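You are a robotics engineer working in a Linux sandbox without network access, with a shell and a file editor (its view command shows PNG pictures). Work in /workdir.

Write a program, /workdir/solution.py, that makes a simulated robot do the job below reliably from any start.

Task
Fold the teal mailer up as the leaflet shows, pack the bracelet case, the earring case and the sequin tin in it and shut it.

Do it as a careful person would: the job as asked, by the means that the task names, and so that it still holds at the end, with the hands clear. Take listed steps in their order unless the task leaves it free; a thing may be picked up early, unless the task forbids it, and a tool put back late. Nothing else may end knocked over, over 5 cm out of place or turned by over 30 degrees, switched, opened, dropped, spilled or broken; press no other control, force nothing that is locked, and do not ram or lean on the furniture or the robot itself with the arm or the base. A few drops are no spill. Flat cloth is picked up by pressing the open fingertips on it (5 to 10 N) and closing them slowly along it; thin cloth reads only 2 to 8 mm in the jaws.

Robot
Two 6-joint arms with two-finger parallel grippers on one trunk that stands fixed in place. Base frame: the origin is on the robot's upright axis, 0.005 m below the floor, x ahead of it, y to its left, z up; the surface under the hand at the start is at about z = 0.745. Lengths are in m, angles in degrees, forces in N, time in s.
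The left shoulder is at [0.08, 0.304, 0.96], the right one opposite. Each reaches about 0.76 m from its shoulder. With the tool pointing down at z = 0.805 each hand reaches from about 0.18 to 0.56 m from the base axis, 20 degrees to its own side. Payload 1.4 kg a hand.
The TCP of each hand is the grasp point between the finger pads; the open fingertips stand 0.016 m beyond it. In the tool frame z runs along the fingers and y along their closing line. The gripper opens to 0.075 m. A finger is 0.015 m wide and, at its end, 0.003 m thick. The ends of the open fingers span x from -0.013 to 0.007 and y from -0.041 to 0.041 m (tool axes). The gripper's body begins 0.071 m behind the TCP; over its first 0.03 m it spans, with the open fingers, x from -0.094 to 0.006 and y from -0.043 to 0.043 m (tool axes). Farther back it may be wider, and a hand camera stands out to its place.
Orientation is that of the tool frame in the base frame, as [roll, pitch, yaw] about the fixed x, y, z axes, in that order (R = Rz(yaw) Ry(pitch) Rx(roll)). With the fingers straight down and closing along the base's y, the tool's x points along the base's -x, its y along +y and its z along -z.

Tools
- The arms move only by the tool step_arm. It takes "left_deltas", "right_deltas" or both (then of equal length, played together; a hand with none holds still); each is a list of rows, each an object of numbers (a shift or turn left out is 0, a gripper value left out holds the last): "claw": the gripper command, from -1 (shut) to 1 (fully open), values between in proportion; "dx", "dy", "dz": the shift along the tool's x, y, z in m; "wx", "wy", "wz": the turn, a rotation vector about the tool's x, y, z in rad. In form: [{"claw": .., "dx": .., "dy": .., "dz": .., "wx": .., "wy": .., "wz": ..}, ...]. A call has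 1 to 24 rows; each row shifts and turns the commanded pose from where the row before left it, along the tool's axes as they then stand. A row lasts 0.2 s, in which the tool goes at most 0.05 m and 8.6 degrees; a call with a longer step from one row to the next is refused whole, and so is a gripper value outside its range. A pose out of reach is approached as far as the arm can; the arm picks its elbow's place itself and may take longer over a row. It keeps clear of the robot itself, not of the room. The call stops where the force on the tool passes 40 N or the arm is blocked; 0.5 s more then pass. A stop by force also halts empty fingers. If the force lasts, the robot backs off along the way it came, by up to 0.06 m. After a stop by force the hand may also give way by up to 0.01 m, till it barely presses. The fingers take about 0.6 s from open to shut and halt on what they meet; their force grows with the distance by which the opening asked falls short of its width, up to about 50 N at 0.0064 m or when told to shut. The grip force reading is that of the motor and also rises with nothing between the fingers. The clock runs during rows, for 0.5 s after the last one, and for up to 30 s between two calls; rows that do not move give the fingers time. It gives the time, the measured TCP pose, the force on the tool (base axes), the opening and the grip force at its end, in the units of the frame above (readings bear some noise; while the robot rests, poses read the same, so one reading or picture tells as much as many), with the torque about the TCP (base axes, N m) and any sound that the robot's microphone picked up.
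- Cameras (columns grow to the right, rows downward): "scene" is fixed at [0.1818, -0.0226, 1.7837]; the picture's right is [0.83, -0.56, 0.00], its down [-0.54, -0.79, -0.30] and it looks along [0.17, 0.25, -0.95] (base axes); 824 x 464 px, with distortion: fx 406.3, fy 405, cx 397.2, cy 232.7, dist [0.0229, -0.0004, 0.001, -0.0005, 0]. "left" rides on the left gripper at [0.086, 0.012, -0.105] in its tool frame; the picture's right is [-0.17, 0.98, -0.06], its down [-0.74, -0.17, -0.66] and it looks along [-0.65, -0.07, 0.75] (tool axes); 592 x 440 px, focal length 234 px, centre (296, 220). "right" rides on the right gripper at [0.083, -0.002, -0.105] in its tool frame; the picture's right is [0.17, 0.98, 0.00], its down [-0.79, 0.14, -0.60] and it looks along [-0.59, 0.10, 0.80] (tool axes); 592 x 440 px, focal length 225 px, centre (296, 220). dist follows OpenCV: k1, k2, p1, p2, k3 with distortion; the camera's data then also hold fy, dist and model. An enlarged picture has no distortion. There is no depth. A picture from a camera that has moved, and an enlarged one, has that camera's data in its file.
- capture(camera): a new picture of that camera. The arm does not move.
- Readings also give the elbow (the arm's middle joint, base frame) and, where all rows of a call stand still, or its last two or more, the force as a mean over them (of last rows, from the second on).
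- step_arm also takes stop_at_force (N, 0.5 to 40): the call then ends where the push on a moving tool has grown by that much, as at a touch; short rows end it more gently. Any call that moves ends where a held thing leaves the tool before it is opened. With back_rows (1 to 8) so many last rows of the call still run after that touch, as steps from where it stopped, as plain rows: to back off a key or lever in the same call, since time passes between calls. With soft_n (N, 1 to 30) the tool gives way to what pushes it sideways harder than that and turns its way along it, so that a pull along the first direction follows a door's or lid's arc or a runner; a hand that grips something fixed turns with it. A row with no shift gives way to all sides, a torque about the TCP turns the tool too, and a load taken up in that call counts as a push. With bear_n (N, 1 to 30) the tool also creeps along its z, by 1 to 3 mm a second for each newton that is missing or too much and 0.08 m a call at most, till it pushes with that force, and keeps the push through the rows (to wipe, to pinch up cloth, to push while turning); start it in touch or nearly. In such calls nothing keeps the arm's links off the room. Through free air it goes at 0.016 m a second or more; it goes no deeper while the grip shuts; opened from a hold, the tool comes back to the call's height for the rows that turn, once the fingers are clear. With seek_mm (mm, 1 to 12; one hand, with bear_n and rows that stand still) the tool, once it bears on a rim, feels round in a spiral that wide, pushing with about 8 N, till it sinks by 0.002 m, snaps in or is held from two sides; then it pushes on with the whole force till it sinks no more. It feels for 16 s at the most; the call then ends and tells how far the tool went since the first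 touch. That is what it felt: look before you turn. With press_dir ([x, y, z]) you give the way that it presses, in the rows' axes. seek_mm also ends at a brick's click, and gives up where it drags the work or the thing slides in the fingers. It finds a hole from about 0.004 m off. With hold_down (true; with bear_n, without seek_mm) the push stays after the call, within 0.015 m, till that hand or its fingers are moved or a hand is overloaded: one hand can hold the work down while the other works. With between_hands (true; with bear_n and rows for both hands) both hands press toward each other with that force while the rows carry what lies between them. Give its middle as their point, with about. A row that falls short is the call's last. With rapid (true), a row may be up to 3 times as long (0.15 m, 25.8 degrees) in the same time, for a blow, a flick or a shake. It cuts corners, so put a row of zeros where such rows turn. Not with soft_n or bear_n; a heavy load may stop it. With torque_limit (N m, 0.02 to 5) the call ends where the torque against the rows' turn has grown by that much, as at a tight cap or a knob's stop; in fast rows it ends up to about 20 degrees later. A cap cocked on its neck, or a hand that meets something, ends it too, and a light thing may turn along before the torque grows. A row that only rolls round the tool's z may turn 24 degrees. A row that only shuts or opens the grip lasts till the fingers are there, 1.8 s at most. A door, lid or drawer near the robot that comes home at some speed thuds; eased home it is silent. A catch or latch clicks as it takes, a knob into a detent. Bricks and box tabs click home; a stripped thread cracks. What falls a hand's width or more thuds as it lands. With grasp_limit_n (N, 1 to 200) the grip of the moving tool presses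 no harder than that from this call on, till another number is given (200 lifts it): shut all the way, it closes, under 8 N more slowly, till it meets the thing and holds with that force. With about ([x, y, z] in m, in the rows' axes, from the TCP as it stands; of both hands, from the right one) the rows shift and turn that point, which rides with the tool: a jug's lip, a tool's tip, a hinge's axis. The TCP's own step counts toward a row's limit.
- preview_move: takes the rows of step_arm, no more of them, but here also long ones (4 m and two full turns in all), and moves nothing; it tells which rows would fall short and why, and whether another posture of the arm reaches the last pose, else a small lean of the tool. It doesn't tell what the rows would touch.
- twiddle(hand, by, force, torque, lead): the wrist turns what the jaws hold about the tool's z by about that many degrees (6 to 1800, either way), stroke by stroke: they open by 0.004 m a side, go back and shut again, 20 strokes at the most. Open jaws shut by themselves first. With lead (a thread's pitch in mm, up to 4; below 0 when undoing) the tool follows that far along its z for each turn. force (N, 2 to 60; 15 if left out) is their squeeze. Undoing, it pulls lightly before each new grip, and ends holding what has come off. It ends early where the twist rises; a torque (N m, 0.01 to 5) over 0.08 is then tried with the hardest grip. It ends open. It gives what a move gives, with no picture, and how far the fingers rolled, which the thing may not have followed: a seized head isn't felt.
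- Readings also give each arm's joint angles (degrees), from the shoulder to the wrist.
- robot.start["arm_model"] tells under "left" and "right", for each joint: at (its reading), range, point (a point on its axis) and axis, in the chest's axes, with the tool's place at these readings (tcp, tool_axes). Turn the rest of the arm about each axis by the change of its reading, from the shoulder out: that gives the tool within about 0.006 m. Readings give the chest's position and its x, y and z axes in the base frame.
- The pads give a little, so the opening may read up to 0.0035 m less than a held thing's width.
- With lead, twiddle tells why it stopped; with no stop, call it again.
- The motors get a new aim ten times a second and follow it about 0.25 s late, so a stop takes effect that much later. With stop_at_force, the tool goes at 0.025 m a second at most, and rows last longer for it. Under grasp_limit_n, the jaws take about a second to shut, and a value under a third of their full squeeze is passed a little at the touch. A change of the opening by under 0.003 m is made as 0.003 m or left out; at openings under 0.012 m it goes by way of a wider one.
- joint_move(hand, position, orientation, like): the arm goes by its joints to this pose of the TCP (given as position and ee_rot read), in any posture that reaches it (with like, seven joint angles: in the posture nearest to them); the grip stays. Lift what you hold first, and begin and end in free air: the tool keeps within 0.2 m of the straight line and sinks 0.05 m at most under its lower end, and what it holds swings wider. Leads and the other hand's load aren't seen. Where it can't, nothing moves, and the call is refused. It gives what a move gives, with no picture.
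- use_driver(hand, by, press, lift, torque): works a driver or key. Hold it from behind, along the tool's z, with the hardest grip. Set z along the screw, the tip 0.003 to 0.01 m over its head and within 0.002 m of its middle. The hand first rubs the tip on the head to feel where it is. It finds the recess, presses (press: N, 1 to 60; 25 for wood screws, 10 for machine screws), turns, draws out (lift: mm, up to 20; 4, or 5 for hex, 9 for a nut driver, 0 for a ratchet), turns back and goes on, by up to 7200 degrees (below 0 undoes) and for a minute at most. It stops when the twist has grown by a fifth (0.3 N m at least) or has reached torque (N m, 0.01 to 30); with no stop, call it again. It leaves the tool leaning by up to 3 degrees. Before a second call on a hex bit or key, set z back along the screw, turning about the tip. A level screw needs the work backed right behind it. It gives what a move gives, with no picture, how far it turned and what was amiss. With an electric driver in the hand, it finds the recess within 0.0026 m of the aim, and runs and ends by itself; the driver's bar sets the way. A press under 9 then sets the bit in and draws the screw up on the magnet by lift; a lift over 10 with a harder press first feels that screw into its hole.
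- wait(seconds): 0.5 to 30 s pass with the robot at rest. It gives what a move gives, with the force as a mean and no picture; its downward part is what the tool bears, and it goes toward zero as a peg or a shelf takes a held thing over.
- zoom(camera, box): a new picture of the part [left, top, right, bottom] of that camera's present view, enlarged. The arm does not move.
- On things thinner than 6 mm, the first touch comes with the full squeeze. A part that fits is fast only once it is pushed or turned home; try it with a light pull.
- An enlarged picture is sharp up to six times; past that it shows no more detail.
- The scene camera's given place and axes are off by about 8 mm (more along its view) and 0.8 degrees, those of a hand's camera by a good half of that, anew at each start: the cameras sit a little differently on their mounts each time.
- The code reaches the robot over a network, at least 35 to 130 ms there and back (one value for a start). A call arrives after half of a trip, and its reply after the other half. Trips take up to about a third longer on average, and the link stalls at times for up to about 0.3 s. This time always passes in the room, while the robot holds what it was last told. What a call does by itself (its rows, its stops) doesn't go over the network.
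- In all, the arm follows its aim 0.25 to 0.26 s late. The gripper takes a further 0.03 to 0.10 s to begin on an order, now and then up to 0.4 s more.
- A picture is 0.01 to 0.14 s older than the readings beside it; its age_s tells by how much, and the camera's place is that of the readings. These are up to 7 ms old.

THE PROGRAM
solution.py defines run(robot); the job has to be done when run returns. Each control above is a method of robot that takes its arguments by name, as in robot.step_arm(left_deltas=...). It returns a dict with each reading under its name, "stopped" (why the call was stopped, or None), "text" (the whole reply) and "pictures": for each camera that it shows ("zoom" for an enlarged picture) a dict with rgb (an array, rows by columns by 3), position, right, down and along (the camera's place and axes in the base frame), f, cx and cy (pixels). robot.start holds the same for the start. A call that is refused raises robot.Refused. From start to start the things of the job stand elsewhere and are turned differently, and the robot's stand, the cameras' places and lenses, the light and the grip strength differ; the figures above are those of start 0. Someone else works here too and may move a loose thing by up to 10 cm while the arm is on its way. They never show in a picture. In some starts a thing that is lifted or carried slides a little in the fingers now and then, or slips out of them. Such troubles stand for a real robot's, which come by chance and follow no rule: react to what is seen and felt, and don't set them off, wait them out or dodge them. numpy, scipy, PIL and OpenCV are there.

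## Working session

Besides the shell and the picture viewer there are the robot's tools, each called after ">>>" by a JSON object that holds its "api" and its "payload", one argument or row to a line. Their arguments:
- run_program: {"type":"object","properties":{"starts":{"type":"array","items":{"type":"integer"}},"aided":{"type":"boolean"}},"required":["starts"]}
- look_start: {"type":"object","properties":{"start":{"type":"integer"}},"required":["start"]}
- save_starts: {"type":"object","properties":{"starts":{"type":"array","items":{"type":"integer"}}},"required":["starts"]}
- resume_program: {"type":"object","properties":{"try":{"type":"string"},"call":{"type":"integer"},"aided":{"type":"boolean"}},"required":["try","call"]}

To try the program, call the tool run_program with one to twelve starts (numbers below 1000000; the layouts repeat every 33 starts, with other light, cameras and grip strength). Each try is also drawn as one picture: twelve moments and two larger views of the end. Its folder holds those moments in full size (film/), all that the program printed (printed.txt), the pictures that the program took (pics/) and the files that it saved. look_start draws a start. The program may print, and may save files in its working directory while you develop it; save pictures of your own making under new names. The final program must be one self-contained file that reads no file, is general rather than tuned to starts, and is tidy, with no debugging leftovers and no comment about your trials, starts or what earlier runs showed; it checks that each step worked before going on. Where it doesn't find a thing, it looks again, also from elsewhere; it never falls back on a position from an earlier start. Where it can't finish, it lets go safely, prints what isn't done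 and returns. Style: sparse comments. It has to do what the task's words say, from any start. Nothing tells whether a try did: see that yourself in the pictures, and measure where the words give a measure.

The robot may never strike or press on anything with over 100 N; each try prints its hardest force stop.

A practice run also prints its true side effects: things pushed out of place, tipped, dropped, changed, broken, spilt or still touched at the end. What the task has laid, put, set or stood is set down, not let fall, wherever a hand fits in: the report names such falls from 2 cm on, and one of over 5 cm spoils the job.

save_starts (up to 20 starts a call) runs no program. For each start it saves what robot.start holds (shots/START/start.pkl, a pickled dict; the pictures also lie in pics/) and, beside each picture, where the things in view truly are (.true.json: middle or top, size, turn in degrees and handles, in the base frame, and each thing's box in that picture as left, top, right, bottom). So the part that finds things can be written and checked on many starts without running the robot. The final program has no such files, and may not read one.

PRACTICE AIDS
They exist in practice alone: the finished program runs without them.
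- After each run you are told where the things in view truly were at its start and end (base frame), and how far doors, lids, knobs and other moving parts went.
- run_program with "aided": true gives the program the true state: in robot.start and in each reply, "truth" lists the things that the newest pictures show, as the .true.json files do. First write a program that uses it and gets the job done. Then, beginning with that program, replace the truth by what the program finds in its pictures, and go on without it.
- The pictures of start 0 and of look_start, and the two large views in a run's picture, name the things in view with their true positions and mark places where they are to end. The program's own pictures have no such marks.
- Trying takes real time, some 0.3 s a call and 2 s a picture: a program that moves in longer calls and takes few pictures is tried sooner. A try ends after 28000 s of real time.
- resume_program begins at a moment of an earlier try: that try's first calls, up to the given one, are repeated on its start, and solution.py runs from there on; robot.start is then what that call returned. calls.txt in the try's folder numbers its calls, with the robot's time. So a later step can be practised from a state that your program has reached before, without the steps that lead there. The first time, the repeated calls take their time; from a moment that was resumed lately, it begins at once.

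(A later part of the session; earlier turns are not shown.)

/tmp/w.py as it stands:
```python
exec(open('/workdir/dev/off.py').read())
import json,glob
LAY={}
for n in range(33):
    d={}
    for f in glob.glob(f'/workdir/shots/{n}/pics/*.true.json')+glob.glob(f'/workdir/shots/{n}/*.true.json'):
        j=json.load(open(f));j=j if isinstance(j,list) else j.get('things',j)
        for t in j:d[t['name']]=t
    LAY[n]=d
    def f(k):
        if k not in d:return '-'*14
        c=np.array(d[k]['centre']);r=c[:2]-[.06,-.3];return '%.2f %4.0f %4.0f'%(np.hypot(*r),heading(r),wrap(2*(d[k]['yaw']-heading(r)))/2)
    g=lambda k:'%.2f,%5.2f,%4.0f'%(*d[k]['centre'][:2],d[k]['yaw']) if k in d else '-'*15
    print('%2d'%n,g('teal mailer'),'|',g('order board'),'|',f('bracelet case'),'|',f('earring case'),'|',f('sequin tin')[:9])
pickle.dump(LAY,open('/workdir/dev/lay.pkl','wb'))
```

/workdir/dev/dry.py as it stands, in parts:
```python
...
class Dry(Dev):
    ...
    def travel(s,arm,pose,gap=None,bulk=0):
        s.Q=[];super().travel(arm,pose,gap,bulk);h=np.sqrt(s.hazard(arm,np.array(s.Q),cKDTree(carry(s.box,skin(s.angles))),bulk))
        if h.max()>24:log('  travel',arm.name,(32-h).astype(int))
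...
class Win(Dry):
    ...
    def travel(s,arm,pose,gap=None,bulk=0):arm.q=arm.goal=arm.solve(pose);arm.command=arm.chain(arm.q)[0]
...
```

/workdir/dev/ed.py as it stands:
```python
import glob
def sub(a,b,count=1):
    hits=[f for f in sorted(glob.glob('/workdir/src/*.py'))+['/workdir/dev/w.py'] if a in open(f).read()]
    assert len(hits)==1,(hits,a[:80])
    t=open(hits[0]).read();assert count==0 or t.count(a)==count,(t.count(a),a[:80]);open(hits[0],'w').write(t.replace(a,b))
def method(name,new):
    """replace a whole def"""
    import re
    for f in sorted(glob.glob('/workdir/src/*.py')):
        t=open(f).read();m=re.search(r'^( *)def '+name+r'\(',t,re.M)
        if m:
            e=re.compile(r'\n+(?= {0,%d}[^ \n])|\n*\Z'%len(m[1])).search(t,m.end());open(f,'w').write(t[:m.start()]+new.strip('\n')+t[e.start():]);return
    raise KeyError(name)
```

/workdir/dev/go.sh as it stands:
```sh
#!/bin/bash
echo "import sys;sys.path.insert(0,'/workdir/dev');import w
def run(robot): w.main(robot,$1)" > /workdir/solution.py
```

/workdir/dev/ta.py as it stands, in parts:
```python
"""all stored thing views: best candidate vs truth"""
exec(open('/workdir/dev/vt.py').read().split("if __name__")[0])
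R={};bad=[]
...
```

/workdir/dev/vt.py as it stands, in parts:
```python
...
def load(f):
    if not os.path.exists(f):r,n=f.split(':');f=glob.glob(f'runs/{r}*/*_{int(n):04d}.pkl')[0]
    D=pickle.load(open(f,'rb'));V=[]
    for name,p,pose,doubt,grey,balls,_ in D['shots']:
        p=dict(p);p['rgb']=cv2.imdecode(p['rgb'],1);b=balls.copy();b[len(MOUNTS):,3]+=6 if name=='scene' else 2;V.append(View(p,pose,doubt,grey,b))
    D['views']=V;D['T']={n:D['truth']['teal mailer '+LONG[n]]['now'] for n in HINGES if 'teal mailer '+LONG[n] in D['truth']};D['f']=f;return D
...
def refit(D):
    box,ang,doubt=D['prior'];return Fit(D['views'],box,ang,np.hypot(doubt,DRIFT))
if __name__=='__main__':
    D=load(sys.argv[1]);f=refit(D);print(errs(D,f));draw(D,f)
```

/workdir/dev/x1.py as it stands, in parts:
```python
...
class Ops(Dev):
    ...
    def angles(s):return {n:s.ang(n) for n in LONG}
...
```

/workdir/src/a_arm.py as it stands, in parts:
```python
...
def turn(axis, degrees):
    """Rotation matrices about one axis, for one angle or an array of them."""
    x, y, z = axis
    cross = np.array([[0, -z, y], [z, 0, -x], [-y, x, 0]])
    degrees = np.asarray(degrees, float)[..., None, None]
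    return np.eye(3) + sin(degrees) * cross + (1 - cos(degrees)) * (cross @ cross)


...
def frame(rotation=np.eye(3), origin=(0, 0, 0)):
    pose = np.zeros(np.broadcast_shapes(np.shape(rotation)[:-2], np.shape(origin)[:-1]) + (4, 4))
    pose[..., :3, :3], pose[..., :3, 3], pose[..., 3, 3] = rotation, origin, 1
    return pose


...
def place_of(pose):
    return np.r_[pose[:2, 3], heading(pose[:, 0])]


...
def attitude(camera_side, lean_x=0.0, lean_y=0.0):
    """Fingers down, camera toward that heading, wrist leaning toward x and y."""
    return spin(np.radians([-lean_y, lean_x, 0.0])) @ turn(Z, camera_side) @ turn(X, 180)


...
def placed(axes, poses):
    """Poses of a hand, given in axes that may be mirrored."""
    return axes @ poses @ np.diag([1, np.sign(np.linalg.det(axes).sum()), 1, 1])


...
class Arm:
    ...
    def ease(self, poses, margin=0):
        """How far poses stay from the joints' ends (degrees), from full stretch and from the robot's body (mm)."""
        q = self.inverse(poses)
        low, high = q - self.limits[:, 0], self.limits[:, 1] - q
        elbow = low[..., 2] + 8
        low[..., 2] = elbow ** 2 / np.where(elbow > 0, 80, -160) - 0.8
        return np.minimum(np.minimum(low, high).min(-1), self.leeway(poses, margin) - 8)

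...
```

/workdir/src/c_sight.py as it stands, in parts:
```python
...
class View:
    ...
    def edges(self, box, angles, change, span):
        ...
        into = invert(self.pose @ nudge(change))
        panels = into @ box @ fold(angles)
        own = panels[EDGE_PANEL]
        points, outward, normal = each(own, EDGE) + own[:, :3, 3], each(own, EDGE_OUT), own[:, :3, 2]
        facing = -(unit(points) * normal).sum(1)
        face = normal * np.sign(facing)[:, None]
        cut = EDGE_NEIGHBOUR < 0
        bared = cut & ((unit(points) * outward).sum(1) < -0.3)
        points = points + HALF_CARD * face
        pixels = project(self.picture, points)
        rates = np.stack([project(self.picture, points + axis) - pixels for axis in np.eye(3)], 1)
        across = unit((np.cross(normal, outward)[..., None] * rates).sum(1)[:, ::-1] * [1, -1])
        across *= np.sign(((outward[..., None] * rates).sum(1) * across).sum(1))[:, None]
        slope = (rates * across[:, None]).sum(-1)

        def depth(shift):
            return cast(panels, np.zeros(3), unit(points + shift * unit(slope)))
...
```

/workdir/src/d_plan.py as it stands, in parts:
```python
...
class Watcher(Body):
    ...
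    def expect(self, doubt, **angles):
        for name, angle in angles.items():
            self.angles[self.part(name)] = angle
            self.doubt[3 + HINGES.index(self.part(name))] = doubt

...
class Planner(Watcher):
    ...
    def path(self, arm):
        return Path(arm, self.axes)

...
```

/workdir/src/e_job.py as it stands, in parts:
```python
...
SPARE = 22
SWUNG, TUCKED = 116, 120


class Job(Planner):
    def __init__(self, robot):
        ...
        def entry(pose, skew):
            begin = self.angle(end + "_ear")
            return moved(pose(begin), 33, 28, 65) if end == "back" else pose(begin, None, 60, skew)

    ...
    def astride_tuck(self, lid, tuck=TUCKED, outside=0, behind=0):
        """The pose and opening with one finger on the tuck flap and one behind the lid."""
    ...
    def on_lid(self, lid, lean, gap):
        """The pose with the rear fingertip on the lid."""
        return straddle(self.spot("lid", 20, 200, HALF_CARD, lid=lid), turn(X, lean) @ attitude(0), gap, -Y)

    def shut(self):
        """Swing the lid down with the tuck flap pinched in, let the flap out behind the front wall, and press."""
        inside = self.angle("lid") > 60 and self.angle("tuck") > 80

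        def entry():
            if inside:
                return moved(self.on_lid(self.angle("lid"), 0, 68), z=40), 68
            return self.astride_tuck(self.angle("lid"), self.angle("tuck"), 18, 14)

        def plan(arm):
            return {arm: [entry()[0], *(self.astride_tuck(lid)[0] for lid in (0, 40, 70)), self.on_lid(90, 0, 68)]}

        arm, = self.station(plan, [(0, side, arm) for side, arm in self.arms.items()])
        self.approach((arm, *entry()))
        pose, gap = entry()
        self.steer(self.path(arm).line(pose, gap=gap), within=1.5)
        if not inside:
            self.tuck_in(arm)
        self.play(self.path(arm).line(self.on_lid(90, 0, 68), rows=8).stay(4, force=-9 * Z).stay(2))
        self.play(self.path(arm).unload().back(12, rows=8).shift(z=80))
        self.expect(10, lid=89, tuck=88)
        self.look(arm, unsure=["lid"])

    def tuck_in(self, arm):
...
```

View /workdir/dev/a.png

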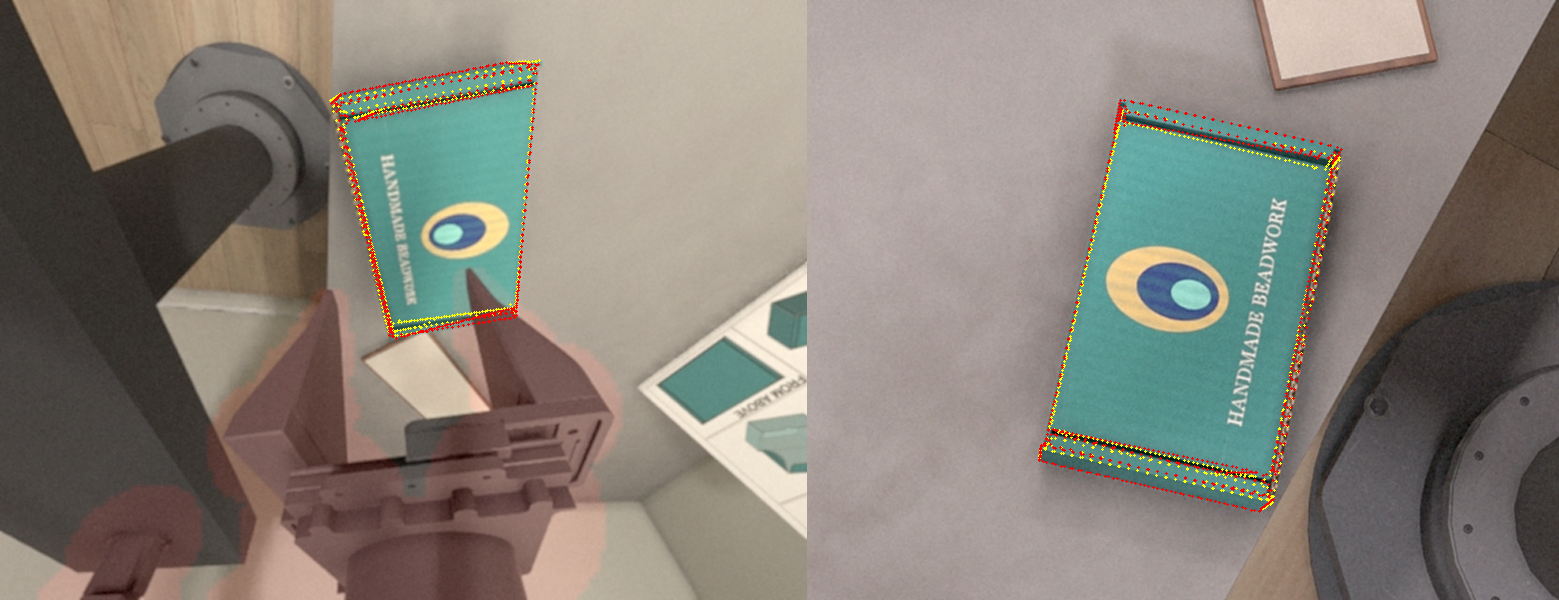

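```bash
cd /workdir; cat dev/lib.py; ls dev; cat > /tmp/t1.py <<'EOF'
exec(open('/workdir/dev/vt.py').read().split("if __name__")[0])
import re,inspect
src=open('/workdir/src/c_sight.py').read()
fs=[]
for d in sorted(glob.glob('runs/117_*'))+sorted(glob.glob('runs/10[36]_*')):
    if os.path.exists(d+'/ck22.pkl'):
        n=pickle.load(open(d+'/ck22.pkl','rb'))[0]
        c=[f for f in sorted(glob.glob(d+'/look_*.pkl')) if int(f[-8:-4])>n]
        fs+=c[-1:]
for k in (0,0.5,1):
    exec(src.replace("points = points + HALF_CARD * face",f"points = points + HALF_CARD * (face + {k} * (~cut * np.sign(facing) * (outward * panels[EDGE_NEIGHBOUR, :3, 2]).sum(1))[:, None] * outward)"))
    o=[]
    for f in fs:
        D=load(f);fit=refit(D);o.append('%.0f/%.0f'%(fit.angles['lid']+fit.angles['back']-90,D['T'].get('lid',0)+D['T'].get('back',90)-90))
    print(k,*o)
EOF
python3 /tmp/t1.py
cat > /tmp/t2.py <<'EOF'
exec(open('/workdir/dev/vt.py').read().split("if __name__")[0])
import w
for d in sorted(glob.glob('runs/117_*/ck22.pkl'))[:4]:
    S=pickle.load(open(d,'rb'))[2];print(d,place_of(S['box']))
    for a in S['arms'].values():
        for L in (20,35):
            print(a.name[0],L,[int(a.ease(S['box']@frame(turn(Z,h))@frame(attitude(0,L),(30,0,120)))) for h in range(0,181,15)])
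EOF
python3 /tmp/t2.py
```

```text
import sys,glob,pickle,json,time
sys.path.insert(0,'/workdir/dev')
for _f in sorted(glob.glob('/workdir/src/*.py')):exec(compile(open(_f).read(),_f,'exec'))
np.set_printoptions(suppress=True,precision=1,linewidth=220)
__pycache__
a.png
all.sh
an2.py
an3.py
an4.py
an5.py
an6.py
an7.py
an8.py
b.png
bd.py
cal.pkl
clear.py
clr.py
col.py
d.sh
dd.sh
devkit.py
dry.py
e1.py
e2.py
e3.py
e4.py
ed.py
f1.py
f2.py
f3.py
f4.py
geo.py
go.sh
jl.py
kin.py
l.sh
lag.py
last.sh
lay.pkl
lib.py
lib0.py
lib1.py
m0.png
m1.png
m2.png
mont.py
off.py
rect.png
rect.py
rp.sh
s.py
s_move.py
st.sh
summ.py
t1.py
t2.py
t3.py
t4.py
t5.py
ta.py
top.py
tr.sh
tt.py
tv.py
v2.py
vis.py
vs.py
vs2.py
vt.py
vx.py
w.py
why.py
win.sh
x0.py
x1.py
x2.py
0 82/92 88/92 84/91 85/91 92/92 83/92
0.5 82/92 83/92 82/91 84/91 90/92 90/92
1 83/92 83/92 81/91 82/91 87/92 86/92
runs/117_start10/ck22.pkl [405.4 124.8 -75.9]
l 20 [-22, -36, -49, -61, -55, -43, -30, -16, -2, 12, 28, 36, 42]
l 35 [-30, -42, -52, -62, -57, -47, -37, -25, -12, 3, 20, 38, 54]
r 20 [4, -3, -9, -15, -21, -26, -32, -45, -58, -58, -45, -32, -25]
r 35 [27, 4, -10, -21, -31, -38, -44, -49, -59, -59, -49, -44, -38]
runs/117_start13/ck22.pkl [428.1  67.8 -89.6]
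l 20 [-13, -27, -40, -53, -64, -51, -38, -25, -11, 3, 18, 28, 36]
l 35 [-29, -33, -44, -55, -64, -54, -44, -32, -27, -5, 10, 28, 46]
r 20 [24, 14, 0, -12, -17, -20, -24, -38, -51, -65, -52, -39, -26]
r 35 [44, 27, 5, -16, -24, -30, -34, -42, -53, -65, -55, -44, -34]
runs/117_start14/ck22.pkl [356.4 163.3 -72.5]
l 20 [-21, -34, -47, -59, -58, -45, -33, -19, -5, 9, 25, 39, 45]
l 35 [-29, -40, -50, -59, -60, -50, -40, -29, -16, -1, 15, 33, 41]
r 20 [4, -4, -10, -16, -22, -26, -30, -43, -56, -60, -47, -33, -28]
r 35 [28, 6, -9, -20, -31, -39, -45, -49, -58, -61, -50, -47, -41]
runs/117_start15/ck22.pkl [402.7  98.  -85.2]
l 20 [-18, -31, -44, -57, -59, -47, -34, -21, -7, 7, 23, 31, 38]
l 35 [-26, -38, -49, -59, -60, -50, -40, -28, -16, -1, 14, 32, 47]
r 20 [20, 9, -6, -10, -15, -19, -28, -41, -54, -62, -49, -36, -23]
r 35 [44, 26, 3, -14, -22, -30, -37, -46, -57, -62, -51, -42, -37]
```

```bash
cd /workdir; cat > /tmp/e1.py <<'EOF'
import sys;sys.path.insert(0,'/workdir/dev')
from ed import *
sub('''SWUNG, TUCKED = 116, 120
''','''SWUNG, TUCKED = 116, 120
# From here the lid's front edge stands out against the table.
BEHIND_LID = frame(attitude(0, 35), (30, 120, 105))
''')
sub('''            return {arm: [entry()[0], *(self.astride_tuck(lid)[0] for lid in (0, 40, 70)), self.on_lid(90, 0, 68)]}
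''','''            swing = [self.astride_tuck(lid)[0] for lid in (0, 40, 70)]
            return {arm: [entry()[0], *swing, self.on_lid(90, 0, 68), BEHIND_LID]}
''')
sub('''        self.expect(10, lid=89, tuck=88)
''','''        self.expect(10, lid=89, tuck=88)
        self.travel(arm, placed(self.axes, BEHIND_LID), NARROW)
''')
EOF
python3 /tmp/e1.py; cat > /tmp/t2.py <<'EOF'
exec(open('/workdir/dev/vt.py').read().split("if __name__")[0])
import w
for d in sorted(glob.glob('runs/1[01]*/ck22.pkl')):
    S=pickle.load(open(d,'rb'))[2];print(d,place_of(S['box']),[int(a.ease(placed(S['box']@np.diag([a.sign,1,1,1.]),BEHIND_LID))) for a in S['arms'].values()])
EOF
python3 /tmp/t2.py; cat dev/dd.sh; bash dev/dd.sh "[17]" "[3]" | cut -c1-900; bash dev/go.sh "STOP=False"
```

```text
runs/116_start6/ck22.pkl [424.   56.7 -79.6] [32, -13]
runs/117_start10/ck22.pkl [405.4 124.8 -75.9] [41, -20]
runs/117_start13/ck22.pkl [428.1  67.8 -89.6] [15, -5]
runs/117_start14/ck22.pkl [356.4 163.3 -72.5] [43, -18]
runs/117_start15/ck22.pkl [402.7  98.  -85.2] [33, -7]
runs/117_start17/ck22.pkl [449.3  71.  -87.4] [8, -14]
runs/117_start9/ck22.pkl [392.8  62.7 -88.7] [35, 8]
cd /workdir;(python3 dev/dry.py a "$1" & python3 dev/dry.py b "$2"; wait) | grep -v ^While
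python3 - <<'P'
import re,os;V=os.environ.get('V')
for d in 'ab':
    t=open(f'/tmp/dry{d}/log.txt').read().replace("'","").replace(', ',',').replace('left','L').replace('right','R')
    for blk in t.split('=== ')[1:]:
        o=''
        for st in re.split(r'\n(?=\[\d+\])',blk):
            L=st.split('\n');x=[]
            for l in L[1:]:
                l=' '.join(l.split())
                if l.startswith('station'):
                    if '>' in l:
                        if V or int(l.split()[1].split('>')[1])>20:x.append(l[8:])
                    elif int(l.split()[1])>15:x.append(l[8:])
                elif l.startswith('travel'):
                    v=[int(k) for k in re.findall(r'-?\d+',l)]
                    if min(v)<-6:x.append(f'T{l[7]}{min(v)}@{v.index(min(v))}/{len(v)-1}')
                elif l and not l.startswith(('STOP','DONE')):x.append(l.replace('crowd,strain,risk',''))
            if x or not o:o+=(L[0].split()[0] if o else L[0])+' '+' '.join(x)+' '
        print(o+'\n')
P
start 17  [0] box [414 -60 -80] [2] 1208>38 L476,165,-80 28 r l,90,-35,38  [ 0 19 0] l: ease-1@[2] [16] grasp r 0,16 [17] grasp r 0,16 [18] grasp r 0,16 

start 3  [0] box [ 441 228 -104] [16] grasp r 0,16 [17] grasp r 0,16 [18] grasp r 0,16 
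```

>>> {"api": "run_program", "payload": {
  "starts": [12,16,17,18,19,20,21,22,23,24,25,26],
  "aided": true
}}

```text
start 12: the program ran to its end; ended at 1407 s after 757 calls; force stops 0; side effects: none; picture: runs/119_start12/film.png
truly, at the start (base frame, m): teal mailer middle [0.4, 0.095, 0.742], turned -98.0 degrees; bracelet case middle [0.498, -0.207, 0.758], turned 96.0 degrees; teal mailer inside top [0.404, 0.094, 0.744], turned -98.0 degrees; earring case middle [0.388, -0.193, 0.758], turned 134.0 degrees; sequin tin middle [0.317, -0.218, 0.758], turned -92.0 degrees; teal mailer front wall middle [0.308, 0.107, 0.742], turned to 0.0 degrees (shut 90.0, open 0.0); teal mailer left front ear middle [0.326, 0.228, 0.742], turned to -0.0 degrees (shut 90.0, open 0.0); teal mailer right front ear middle [0.293, -0.014, 0.742], turned to -0.0 degrees (shut 90.0, open 0.0); teal mailer left outer wall middle [0.418, 0.223, 0.742], turned to 0.0 degrees (shut 90.0, open 0.0); teal mailer right outer wall middle [0.383, -0.034, 0.742], turned to 0.0 degrees (shut 90.0, open 0.0); teal mailer back wall middle [0.492, 0.082, 0.742], turned to -0.0 degrees (shut 90.0, open 0.0); teal mailer left wall top middle [0.422, 0.258, 0.742], turned to 0.0 degrees (shut 90.0, open 0.0); teal mailer right wall top middle [0.378, -0.069, 0.742], turned to 0.0 degrees (shut 90.0, open 0.0); teal mailer right inner wall middle [0.373, -0.103, 0.742], turned to 0.0 degrees (shut 90.0, open 0.0); order board middle [0.418, -0.208, 0.745], turned -89.0 degrees; teal mailer left inner wall middle [0.427, 0.292, 0.742], turned to 0.0 degrees (shut 90.0, open 0.0)
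truly, at the end (base frame, m): teal mailer middle [0.395, 0.1, 0.742], turned -85.0 degrees; order board middle [0.419, -0.208, 0.745], turned -89.0 degrees; polishing cloth middle [0.604, 0.684, 0.758], its own corners [[0.66, 0.756, 0.741], [0.609, 0.767, 0.748], [0.575, 0.592, 0.741], [0.685, 0.665, 0.754]], 29% lying open; teal mailer right wall top middle [0.404, 0.005, 0.805], turned to 89.5 degrees (shut 90.0, open 0.0); teal mailer right front ear middle [0.37, 0.002, 0.773], turned to 89.5 degrees (shut 90.0, open 0.0); teal mailer left wall top middle [0.386, 0.195, 0.805], turned to 87.7 degrees (shut 90.0, open 0.0); teal mailer right outer wall middle [0.405, 0.002, 0.774], turned to 89.6 degrees (shut 90.0, open 0.0); teal mailer right inner wall middle [0.404, 0.009, 0.774], turned to 89.8 degrees (shut 90.0, open 0.0); teal mailer left outer wall middle [0.386, 0.198, 0.774], turned to 89.6 degrees (shut 90.0, open 0.0); teal mailer left front ear middle [0.352, 0.191, 0.773], turned to 89.5 degrees (shut 90.0, open 0.0); teal mailer right lid wing middle [0.404, 0.015, 0.779], turned to 93.7 degrees (shut 90.0, open 0.0); teal mailer left inner wall middle [0.387, 0.191, 0.774], turned to 91.6 degrees (shut 90.0, open 0.0); teal mailer left lid wing middle [0.387, 0.185, 0.779], turned to 93.9 degrees (shut 90.0, open 0.0)
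truly, parts that move: teal mailer front wall turns from 90 (shut) to 0 (open) degrees: 0 at the start, 0 to 149.2 on the way, 89.2 at the end; teal mailer left front ear turns from 90 (shut) to 0 (open) degrees: -0 at the start, -29.7 to 155.8 on the way, 89.5 at the end; teal mailer right front ear turns from 90 (shut) to 0 (open) degrees: -0 at the start, -29.7 to 153.3 on the way, 89.5 at the end; teal mailer left outer wall turns from 90 (shut) to 0 (open) degrees: 0 at the start, -0.1 to 90.4 on the way, 89.6 at the end; teal mailer right outer wall turns from 90 (shut) to 0 (open) degrees: 0 at the start, 0 to 90.4 on the way, 89.6 at the end; teal mailer back wall turns from 90 (shut) to 0 (open) degrees: -0 at the start, -0 to 151.3 on the way, 91.2 at the end; teal mailer left wall top turns from 90 (shut) to 0 (open) degrees: 0 at the start, -0.1 to 103.7 on the way, 87.7 at the end; teal mailer right wall top turns from 90 (shut) to 0 (open) degrees: 0 at the start, -0.4 to 104.2 on the way, 89.5 at the end

start 16: the program ran to its end; ended at 1711 s after 873 calls; force stops 0; side effects: none; picture: runs/119_start16/film.png
truly, at the start (base frame, m): teal mailer middle [0.466, -0.009, 0.738], turned -64.0 degrees; bracelet case middle [0.431, -0.294, 0.754], turned -158.0 degrees; teal mailer inside top [0.469, -0.007, 0.74], turned -64.0 degrees; earring case middle [0.534, -0.333, 0.754], turned -127.0 degrees; sequin tin middle [0.576, -0.418, 0.754], turned 130.0 degrees; teal mailer left front ear middle [0.33, 0.061, 0.738], turned to -0.0 degrees (shut 90.0, open 0.0); order board middle [0.499, -0.336, 0.741], turned 58.0 degrees; teal mailer left outer wall middle [0.409, 0.108, 0.738], turned to 0.0 degrees (shut 90.0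, open 0.0); teal mailer left wall top middle [0.393, 0.139, 0.738], turned to 0.0 degrees (shut 90.0, open 0.0); teal mailer front wall middle [0.382, -0.049, 0.738], turned to 0.0 degrees (shut 90.0, open 0.0); teal mailer left inner wall middle [0.378, 0.17, 0.738], turned to 0.0 degrees (shut 90.0, open 0.0); teal mailer right front ear middle [0.437, -0.159, 0.738], turned to -0.0 degrees (shut 90.0, open 0.0); teal mailer left back ear middle [0.494, 0.142, 0.738], turned to 0.0 degrees (shut 90.0, open 0.0); teal mailer right inner wall middle [0.553, -0.188, 0.738], turned to 0.0 degrees (shut 90.0, open 0.0); teal mailer back wall middle [0.549, 0.032, 0.738], turned to -0.0 degrees (shut 90.0, open 0.0); teal mailer right wall top middle [0.538, -0.157, 0.738], turned to 0.0 degrees (shut 90.0, open 0.0)
truly, at the end (base frame, m): teal mailer middle [0.47, 0.264, 0.738], turned -45.0 degrees; teal mailer left lid wing middle [0.407, 0.325, 0.818], turned to 89.0 degrees (shut 90.0, open 0.0); teal mailer left wall top middle [0.403, 0.332, 0.802], turned to 85.5 degrees (shut 90.0, open 0.0); teal mailer left outer wall middle [0.4, 0.334, 0.77], turned to 89.6 degrees (shut 90.0, open 0.0); teal mailer left inner wall middle [0.405, 0.329, 0.771], turned to 93.9 degrees (shut 90.0, open 0.0); teal mailer lid middle [0.479, 0.273, 0.837], turned to 53.6 degrees (shut 90.0, open 0.0); order board middle [0.499, -0.336, 0.741], turned 58.0 degrees; teal mailer tuck flap middle [0.429, 0.224, 0.889], turned to -1.4 degrees (shut 90.0, open 0.0); teal mailer back wall middle [0.513, 0.308, 0.77], turned to 90.3 degrees (shut 90.0, open 0.0); teal mailer front wall middle [0.427, 0.221, 0.769], turned to 90.6 degrees (shut 90.0, open 0.0); teal mailer right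 lid wing middle [0.529, 0.203, 0.818], turned to 94.3 degrees (shut 90.0, open 0.0)
truly, parts that move: teal mailer left front ear turns from 90 (shut) to 0 (open) degrees: -0 at the start, -50.4 to 150.1 on the way, 89.5 at the end; teal mailer left outer wall turns from 90 (shut) to 0 (open) degrees: 0 at the start, -0.1 to 90.4 on the way, 89.6 at the end; teal mailer left wall top turns from 90 (shut) to 0 (open) degrees: 0 at the start, -0.5 to 100.1 on the way, 85.5 at the end; teal mailer front wall turns from 90 (shut) to 0 (open) degrees: 0 at the start, 0 to 155 on the way, 90.6 at the end; teal mailer left inner wall turns from 90 (shut) to 0 (open) degrees: 0 at the start, -0.9 to 109.9 on the way, 93.9 at the end; teal mailer right front ear turns from 90 (shut) to 0 (open) degrees: -0 at the start, -50.4 to 156 on the way, 89.5 at the end; teal mailer left back ear turns from 90 (shut) to 0 (open) degrees: 0 at the start, -66.4 to 154.7 on the way, 89.5 at the end; teal mailer right inner wall turns from 90 (shut) to 0 (open) degrees: 0 at the start, -3.2 to 111 on the way, 89.2 at the end
While trying to shut the lid: a finger is caught on the lid's crease.
While trying to shut the lid: stopped in row 8 (left hand): the held thing left the tool; the commanded pose is now the measured one.
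While trying to shut the lid: the jaws missed the card.
While trying to shut the lid: the mailer has moved.
While trying to shut the lid: the mailer has moved.
While trying to shut the lid: the mailer has moved.
While trying to shut the lid: the jaws missed the card.
While trying to shut the lid: the mailer has moved.

start 17: the program ran to its end; ended at 1485 s after 783 calls; force stops 0; side effects: none; picture: runs/119_start17/film.png
truly, at the start (base frame, m): teal mailer middle [0.414, -0.06, 0.736], turned -80.0 degrees; bracelet case middle [0.499, -0.391, 0.753], turned -80.0 degrees; teal mailer inside top [0.418, -0.059, 0.738], turned -80.0 degrees; earring case middle [0.404, -0.334, 0.753], turned -128.0 degrees; sequin tin middle [0.359, -0.278, 0.753], turned 18.0 degrees; teal mailer left front ear middle [0.303, 0.045, 0.736], turned to 0.0 degrees (shut 90.0, open 0.0); teal mailer front wall middle [0.323, -0.076, 0.736], turned to 0.0 degrees (shut 90.0, open 0.0); teal mailer left outer wall middle [0.392, 0.068, 0.736], turned to -0.0 degrees (shut 90.0, open 0.0); teal mailer left wall top middle [0.386, 0.102, 0.736], turned to -0.0 degrees (shut 90.0, open 0.0); teal mailer left inner wall middle [0.38, 0.136, 0.736], turned to -0.0 degrees (shut 90.0, open 0.0); teal mailer left back ear middle [0.484, 0.076, 0.736], turned to -0.0 degrees (shut 90.0, open 0.0); teal mailer right front ear middle [0.345, -0.196, 0.736], turned to 0.0 degrees (shut 90.0, open 0.0); teal mailer back wall middle [0.506, -0.044, 0.736], turned to -0.0 degrees (shut 90.0, open 0.0); teal mailer right outer wall middle [0.436, -0.188, 0.736], turned to 0.0 degrees (shut 90.0, open 0.0); teal mailer right wall top middle [0.442, -0.222, 0.736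], turned to -0.0 degrees (shut 90.0, open 0.0); teal mailer right back ear middle [0.526, -0.165, 0.736], turned to -0.0 degrees (shut 90.0, open 0.0)
truly, at the end (base frame, m): teal mailer middle [0.411, 0.092, 0.736], turned -79.0 degrees; order board middle [0.448, -0.333, 0.739], turned -130.0 degrees; teal mailer left wall top middle [0.393, 0.185, 0.799], turned to 89.3 degrees (shut 90.0, open 0.0); teal mailer left outer wall middle [0.392, 0.189, 0.768], turned to 89.6 degrees (shut 90.0, open 0.0); teal mailer left front ear middle [0.359, 0.179, 0.767], turned to 89.5 degrees (shut 90.0, open 0.0); teal mailer left inner wall middle [0.394, 0.182, 0.768], turned to 90.0 degrees (shut 90.0, open 0.0); teal mailer left lid wing middle [0.395, 0.176, 0.773], turned to 93.5 degrees (shut 90.0, open 0.0)
truly, parts that move: teal mailer left front ear turns from 90 (shut) to 0 (open) degrees: 0 at the start, -36.3 to 151.1 on the way, 89.5 at the end; teal mailer front wall turns from 90 (shut) to 0 (open) degrees: 0 at the start, 0 to 151 on the way, 89.2 at the end; teal mailer left outer wall turns from 90 (shut) to 0 (open) degrees: -0 at the start, -0.1 to 90.4 on the way, 89.6 at the end; teal mailer left wall top turns from 90 (shut) to 0 (open) degrees: -0 at the start, -0.1 to 108.8 on the way, 89.3 at the end; teal mailer left inner wall turns from 90 (shut) to 0 (open) degrees: -0 at the start, -5.9 to 103.1 on the way, 90 at the end; teal mailer left back ear turns from 90 (shut) to 0 (open) degrees: -0 at the start, -66 to 156.8 on the way, 89.6 at the end; teal mailer right front ear turns from 90 (shut) to 0 (open) degrees: 0 at the start, -36.3 to 153.2 on the way, 89.5 at the end; teal mailer back wall turns from 90 (shut) to 0 (open) degrees: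 -0 at the start, -0.2 to 157.7 on the way, 91.2 at the end

start 18: the program ran to its end; ended at 1612 s after 853 calls; force stops 1, the hardest at 40 N; side effects: none; picture: runs/119_start18/film.png
truly, at the start (base frame, m): teal mailer middle [0.359, 0.254, 0.745], turned -87.0 degrees; bracelet case middle [0.411, -0.125, 0.761], turned 160.0 degrees; teal mailer inside top [0.363, 0.254, 0.747], turned -87.0 degrees; earring case middle [0.518, -0.143, 0.761], turned -153.0 degrees; sequin tin middle [0.594, -0.106, 0.761], turned 9.0 degrees; teal mailer right outer wall middle [0.365, 0.124, 0.745], turned to 0.0 degrees (shut 90.0, open 0.0); teal mailer right wall top middle [0.366, 0.089, 0.745], turned to 0.0 degrees (shut 90.0, open 0.0); teal mailer right front ear middle [0.273, 0.127, 0.745], turned to -0.0 degrees (shut 90.0, open 0.0); teal mailer right back ear middle [0.456, 0.136, 0.745], turned to 0.0 degrees (shut 90.0, open 0.0); teal mailer front wall middle [0.266, 0.25, 0.745], turned to 0.0 degrees (shut 90.0, open 0.0); teal mailer right inner wall middle [0.368, 0.055, 0.745], turned to 0.0 degrees (shut 90.0, open 0.0); teal mailer back wall middle [0.452, 0.258, 0.745], turned to -0.0 degrees (shut 90.0, open 0.0); teal mailer right lid wing middle [0.549, 0.152, 0.745], turned to 0.0 degrees (shut 90.0, open 0.0); teal mailer left outer wall middle [0.353, 0.384, 0.745], turned to 0.0 degrees (shut 90.0, open 0.0); teal mailer lid middle [0.543, 0.262, 0.745], turned to 0.0 degrees (shut 90.0, open 0.0); teal mailer left front ear middle [0.261, 0.372, 0.745], turned to -0.0 degrees (shut 90.0, open 0.0)
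truly, at the end (base frame, m): teal mailer middle [0.399, 0.078, 0.745], turned -76.0 degrees; order board middle [0.488, -0.133, 0.748], turned 90.0 degrees; teal mailer right wall top middle [0.422, -0.015, 0.808], turned to 88.7 degrees (shut 90.0, open 0.0); teal mailer right front ear middle [0.389, -0.023, 0.776], turned to 89.5 degrees (shut 90.0, open 0.0); teal mailer right outer wall middle [0.423, -0.018, 0.777], turned to 89.6 degrees (shut 90.0, open 0.0); teal mailer right inner wall middle [0.422, -0.011, 0.777], turned to 90.6 degrees (shut 90.0, open 0.0); teal mailer right lid wing middle [0.42, -0.005, 0.783], turned to 93.8 degrees (shut 90.0, open 0.0); polishing cloth middle [0.54, 0.762, 0.761], its own corners [[0.585, 0.842, 0.744], [0.533, 0.845, 0.751], [0.525, 0.666, 0.744], [0.623, 0.756, 0.757]], 29% lying open; teal mailer front wall middle [0.339, 0.063, 0.777], turned to 89.2 degrees (shut 90.0, open 0.0); teal mailer tuck flap middle [0.342, 0.063, 0.776], turned to 88.6 degrees (shut 90.0, open 0.0); teal mailer lid middle [0.399, 0.078, 0.806], turned to 91.0 degrees (shut 90.0, open 0.0); teal mailer left wall top middle [0.376, 0.17, 0.808], turned to 89.5 degrees (shut 90.0, open 0.0)
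truly, parts that move: teal mailer right outer wall turns from 90 (shut) to 0 (open) degrees: 0 at the start, 0 to 90.4 on the way, 89.6 at the end; teal mailer right wall top turns from 90 (shut) to 0 (open) degrees: 0 at the start, -0.7 to 97.4 on the way, 88.7 at the end; teal mailer right front ear turns from 90 (shut) to 0 (open) degrees: -0 at the start, -46.3 to 154.3 on the way, 89.5 at the end; teal mailer right back ear turns from 90 (shut) to 0 (open) degrees: 0 at the start, -66 to 155.3 on the way, 89.5 at the end; teal mailer front wall turns from 90 (shut) to 0 (open) degrees: 0 at the start, 0 to 153.7 on the way, 89.2 at the end; teal mailer right inner wall turns from 90 (shut) to 0 (open) degrees: 0 at the start, -1.5 to 114.4 on the way, 90.6 at the end; teal mailer back wall turns from 90 (shut) to 0 (open) degrees: -0 at the start, -0.1 to 157.7 on the way, 91.2 at the end; teal mailer right lid wing turns from 90 (shut) to 0 (open) degrees: 0 at the start, 0 to 172 on the way, 93.8 at the end
While trying to start the front wall: the fingers do not catch the flap.
While trying to lock the right wall: stopped in row 3 (left hand): the force on the tool passed its limit at 40 N (the readings are from after the stop); the commanded pose is now the measured one.
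While trying to pack the sequin tin: the sequin tin has moved.

start 19: the program ran to its end; ended at 1501 s after 793 calls; force stops 0; side effects: none; picture: runs/119_start19/film.png
truly, at the start (base frame, m): teal mailer middle [0.329, 0.14, 0.735], turned -123.0 degrees; bracelet case middle [0.511, -0.142, 0.751], turned 4.0 degrees; teal mailer inside top [0.333, 0.138, 0.736], turned -123.0 degrees; earring case middle [0.403, -0.164, 0.751], turned -33.0 degrees; sequin tin middle [0.325, -0.138, 0.751], turned 105.0 degrees; order board middle [0.422, -0.151, 0.738], turned -89.0 degrees; teal mailer right lid wing middle [0.425, -0.053, 0.735], turned to 0.0 degrees (shut 90.0, open 0.0); teal mailer right back ear middle [0.339, -0.012, 0.735], turned to 0.0 degrees (shut 90.0, open 0.0); teal mailer back wall middle [0.408, 0.09, 0.735], turned to -0.0 degrees (shut 90.0, open 0.0); teal mailer right outer wall middle [0.258, 0.031, 0.735], turned to 0.0 degrees (shut 90.0, open 0.0); teal mailer front wall middle [0.252, 0.191, 0.735], turned to 0.0 degrees (shut 90.0, open 0.0); teal mailer right wall top middle [0.239, 0.002, 0.735], turned to 0.0 degrees (shut 90.0, open 0.0); teal mailer right front ear middle [0.186, 0.088, 0.735], turned to -0.0 degrees (shut 90.0, open 0.0); teal mailer right inner wall middle [0.221, -0.026, 0.735], turned to 0.0 degrees (shut 90.0, open 0.0); teal mailer left outer wall middle [0.4, 0.249, 0.735], turned to 0.0 degrees (shut 90.0, open 0.0); teal mailer left back ear middle [0.473, 0.193, 0.735], turned to 0.0 degrees (shut 90.0, open 0.0)
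truly, at the end (base frame, m): teal mailer middle [0.393, 0.091, 0.735], turned -85.0 degrees; order board middle [0.422, -0.15, 0.738], turned -89.0 degrees; polishing cloth middle [0.484, 0.749, 0.75], its own corners [[0.531, 0.829, 0.734], [0.479, 0.832, 0.74], [0.468, 0.654, 0.734], [0.567, 0.742, 0.746]], 29% lying open; teal mailer right wall top middle [0.401, -0.004, 0.798], turned to 89.2 degrees (shut 90.0, open 0.0); teal mailer right front ear middle [0.367, -0.007, 0.765], turned to 89.5 degrees (shut 90.0, open 0.0); teal mailer right outer wall middle [0.401, -0.007, 0.766], turned to 89.6 degrees (shut 90.0, open 0.0); teal mailer right inner wall middle [0.401, 0.0, 0.767], turned to 90.1 degrees (shut 90.0, open 0.0); teal mailer right lid wing middle [0.4, 0.006, 0.772], turned to 93.4 degrees (shut 90.0, open 0.0); teal mailer left wall top middle [0.386, 0.186, 0.798], turned to 89.3 degrees (shut 90.0, open 0.0); teal mailer left outer wall middle [0.386, 0.189, 0.766], turned to 89.6 degrees (shut 90.0, open 0.0); teal mailer left front ear middle [0.352, 0.183, 0.765], turned to 89.5 degrees (shut 90.0, open 0.0); teal mailer left inner wall middle [0.386, 0.182, 0.767], turned to 90.0 degrees (shut 90.0, open 0.0); teal mailer left lid wing middle [0.387, 0.177, 0.772], turned to 93.1 degrees (shut 90.0, open 0.0)
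truly, parts that move: teal mailer right lid wing turns from 90 (shut) to 0 (open) degrees: 0 at the start, 0 to 172 on the way, 93.4 at the end; teal mailer right back ear turns from 90 (shut) to 0 (open) degrees: 0 at the start, -71 to 158.4 on the way, 89.5 at the end; teal mailer back wall turns from 90 (shut) to 0 (open) degrees: -0 at the start, -0.2 to 159 on the way, 91.2 at the end; teal mailer right outer wall turns from 90 (shut) to 0 (open) degrees: 0 at the start, 0 to 90.4 on the way, 89.6 at the end; teal mailer front wall turns from 90 (shut) to 0 (open) degrees: 0 at the start, 0 to 150.5 on the way, 89.2 at the end; teal mailer right wall top turns from 90 (shut) to 0 (open) degrees: 0 at the start, -1.1 to 106.4 on the way, 89.2 at the end; teal mailer right front ear turns from 90 (shut) to 0 (open) degrees: -0 at the start, -35 to 154.8 on the way, 89.5 at the end; teal mailer right inner wall turns from 90 (shut) to 0 (open) degrees: 0 at the start, -3.3 to 111.1 on the way, 90.1 at the end

start 20: the program ran to its end; ended at 410 s after 213 calls; force stops 0; side effects: none; picture: runs/119_start20/film.png
truly, at the start (base frame, m): teal mailer middle [0.462, 0.245, 0.741], turned -101.0 degrees; bracelet case middle [0.347, -0.081, 0.757], turned 102.0 degrees; teal mailer inside top [0.466, 0.245, 0.743], turned -101.0 degrees; earring case middle [0.437, -0.071, 0.757], turned -99.0 degrees; sequin tin middle [0.544, -0.061, 0.757], turned -10.0 degrees; teal mailer front wall middle [0.371, 0.263, 0.741], turned to 0.0 degrees (shut 90.0, open 0.0); order board middle [0.426, -0.067, 0.744], turned 100.0 degrees; teal mailer right front ear middle [0.349, 0.143, 0.741], turned to -0.0 degrees (shut 90.0, open 0.0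); teal mailer left front ear middle [0.396, 0.383, 0.741], turned to -0.0 degrees (shut 90.0, open 0.0); teal mailer right outer wall middle [0.437, 0.118, 0.741], turned to 0.0 degrees (shut 90.0, open 0.0); teal mailer right inner wall middle [0.424, 0.05, 0.741], turned to 0.0 degrees (shut 90.0, open 0.0); teal mailer left outer wall middle [0.488, 0.373, 0.741], turned to 0.0 degrees (shut 90.0, open 0.0); teal mailer right wall top middle [0.43, 0.084, 0.741], turned to 0.0 degrees (shut 90.0, open 0.0); teal mailer left wall top middle [0.495, 0.407, 0.741], turned to 0.0 degrees (shut 90.0, open 0.0); teal mailer back wall middle [0.554, 0.227, 0.741], turned to -0.0 degrees (shut 90.0, open 0.0); teal mailer left inner wall middle [0.501, 0.441, 0.741], turned to 0.0 degrees (shut 90.0, open 0.0)
truly, at the end (base frame, m): teal mailer middle [0.387, 0.184, 0.741], turned 8.0 degrees; bracelet case middle [0.347, -0.081, 0.757], turned 102.0 degrees; teal mailer inside top [0.386, 0.188, 0.743], turned 8.0 degrees; earring case middle [0.437, -0.071, 0.757], turned -99.0 degrees; sequin tin middle [0.544, -0.061, 0.757], turned -10.0 degrees; teal mailer tuck flap middle [0.376, 0.255, 0.949], turned to 24.9 degrees (shut 90.0, open 0.0); teal mailer left lid wing middle [0.267, 0.237, 0.864], turned to 1.1 degrees (shut 90.0, open 0.0); order board middle [0.426, -0.067, 0.744], turned 100.0 degrees; teal mailer lid middle [0.376, 0.253, 0.863], turned to -10.0 degrees (shut 90.0, open 0.0); teal mailer left back ear middle [0.26, 0.244, 0.772], turned to -37.3 degrees (shut 90.0, open 0.0); teal mailer right lid wing middle [0.486, 0.27, 0.864], turned to 0.6 degrees (shut 90.0, open 0.0); teal mailer back wall middle [0.378, 0.244, 0.773], turned to 90.8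 degrees (shut 90.0, open 0.0); teal mailer right back ear middle [0.491, 0.278, 0.772], turned to -37.3 degrees (shut 90.0, open 0.0); teal mailer left front ear middle [0.279, 0.077, 0.752], turned to 0.0 degrees (shut 90.0, open 0.0)
truly, parts that move: teal mailer front wall turns from 90 (shut) to 0 (open) degrees: 0 at the start, 0 to 50 on the way, 21.5 at the end; teal mailer right front ear turns from 90 (shut) to 0 (open) degrees: -0 at the start, -0 to -0 on the way, 0 at the end; teal mailer left front ear turns from 90 (shut) to 0 (open) degrees: -0 at the start, -0 to -0 on the way, 0 at the end; teal mailer right outer wall turns from 90 (shut) to 0 (open) degrees: 0 at the start, 0 to 0.1 on the way, 0 at the end; teal mailer right inner wall turns from 90 (shut) to 0 (open) degrees: 0 at the start, 0 to 22.6 on the way, 22.5 at the end; teal mailer left outer wall turns from 90 (shut) to 0 (open) degrees: 0 at the start, -0.1 to 1.3 on the way, 0 at the end; teal mailer right wall top turns from 90 (shut) to 0 (open) degrees: 0 at the start, 0 to 0.6 on the way, 0.2 at the end; teal mailer left wall top turns from 90 (shut) to 0 (open) degrees: 0 at the start, -0.1 to 0.3 on the way, 0.2 at the end

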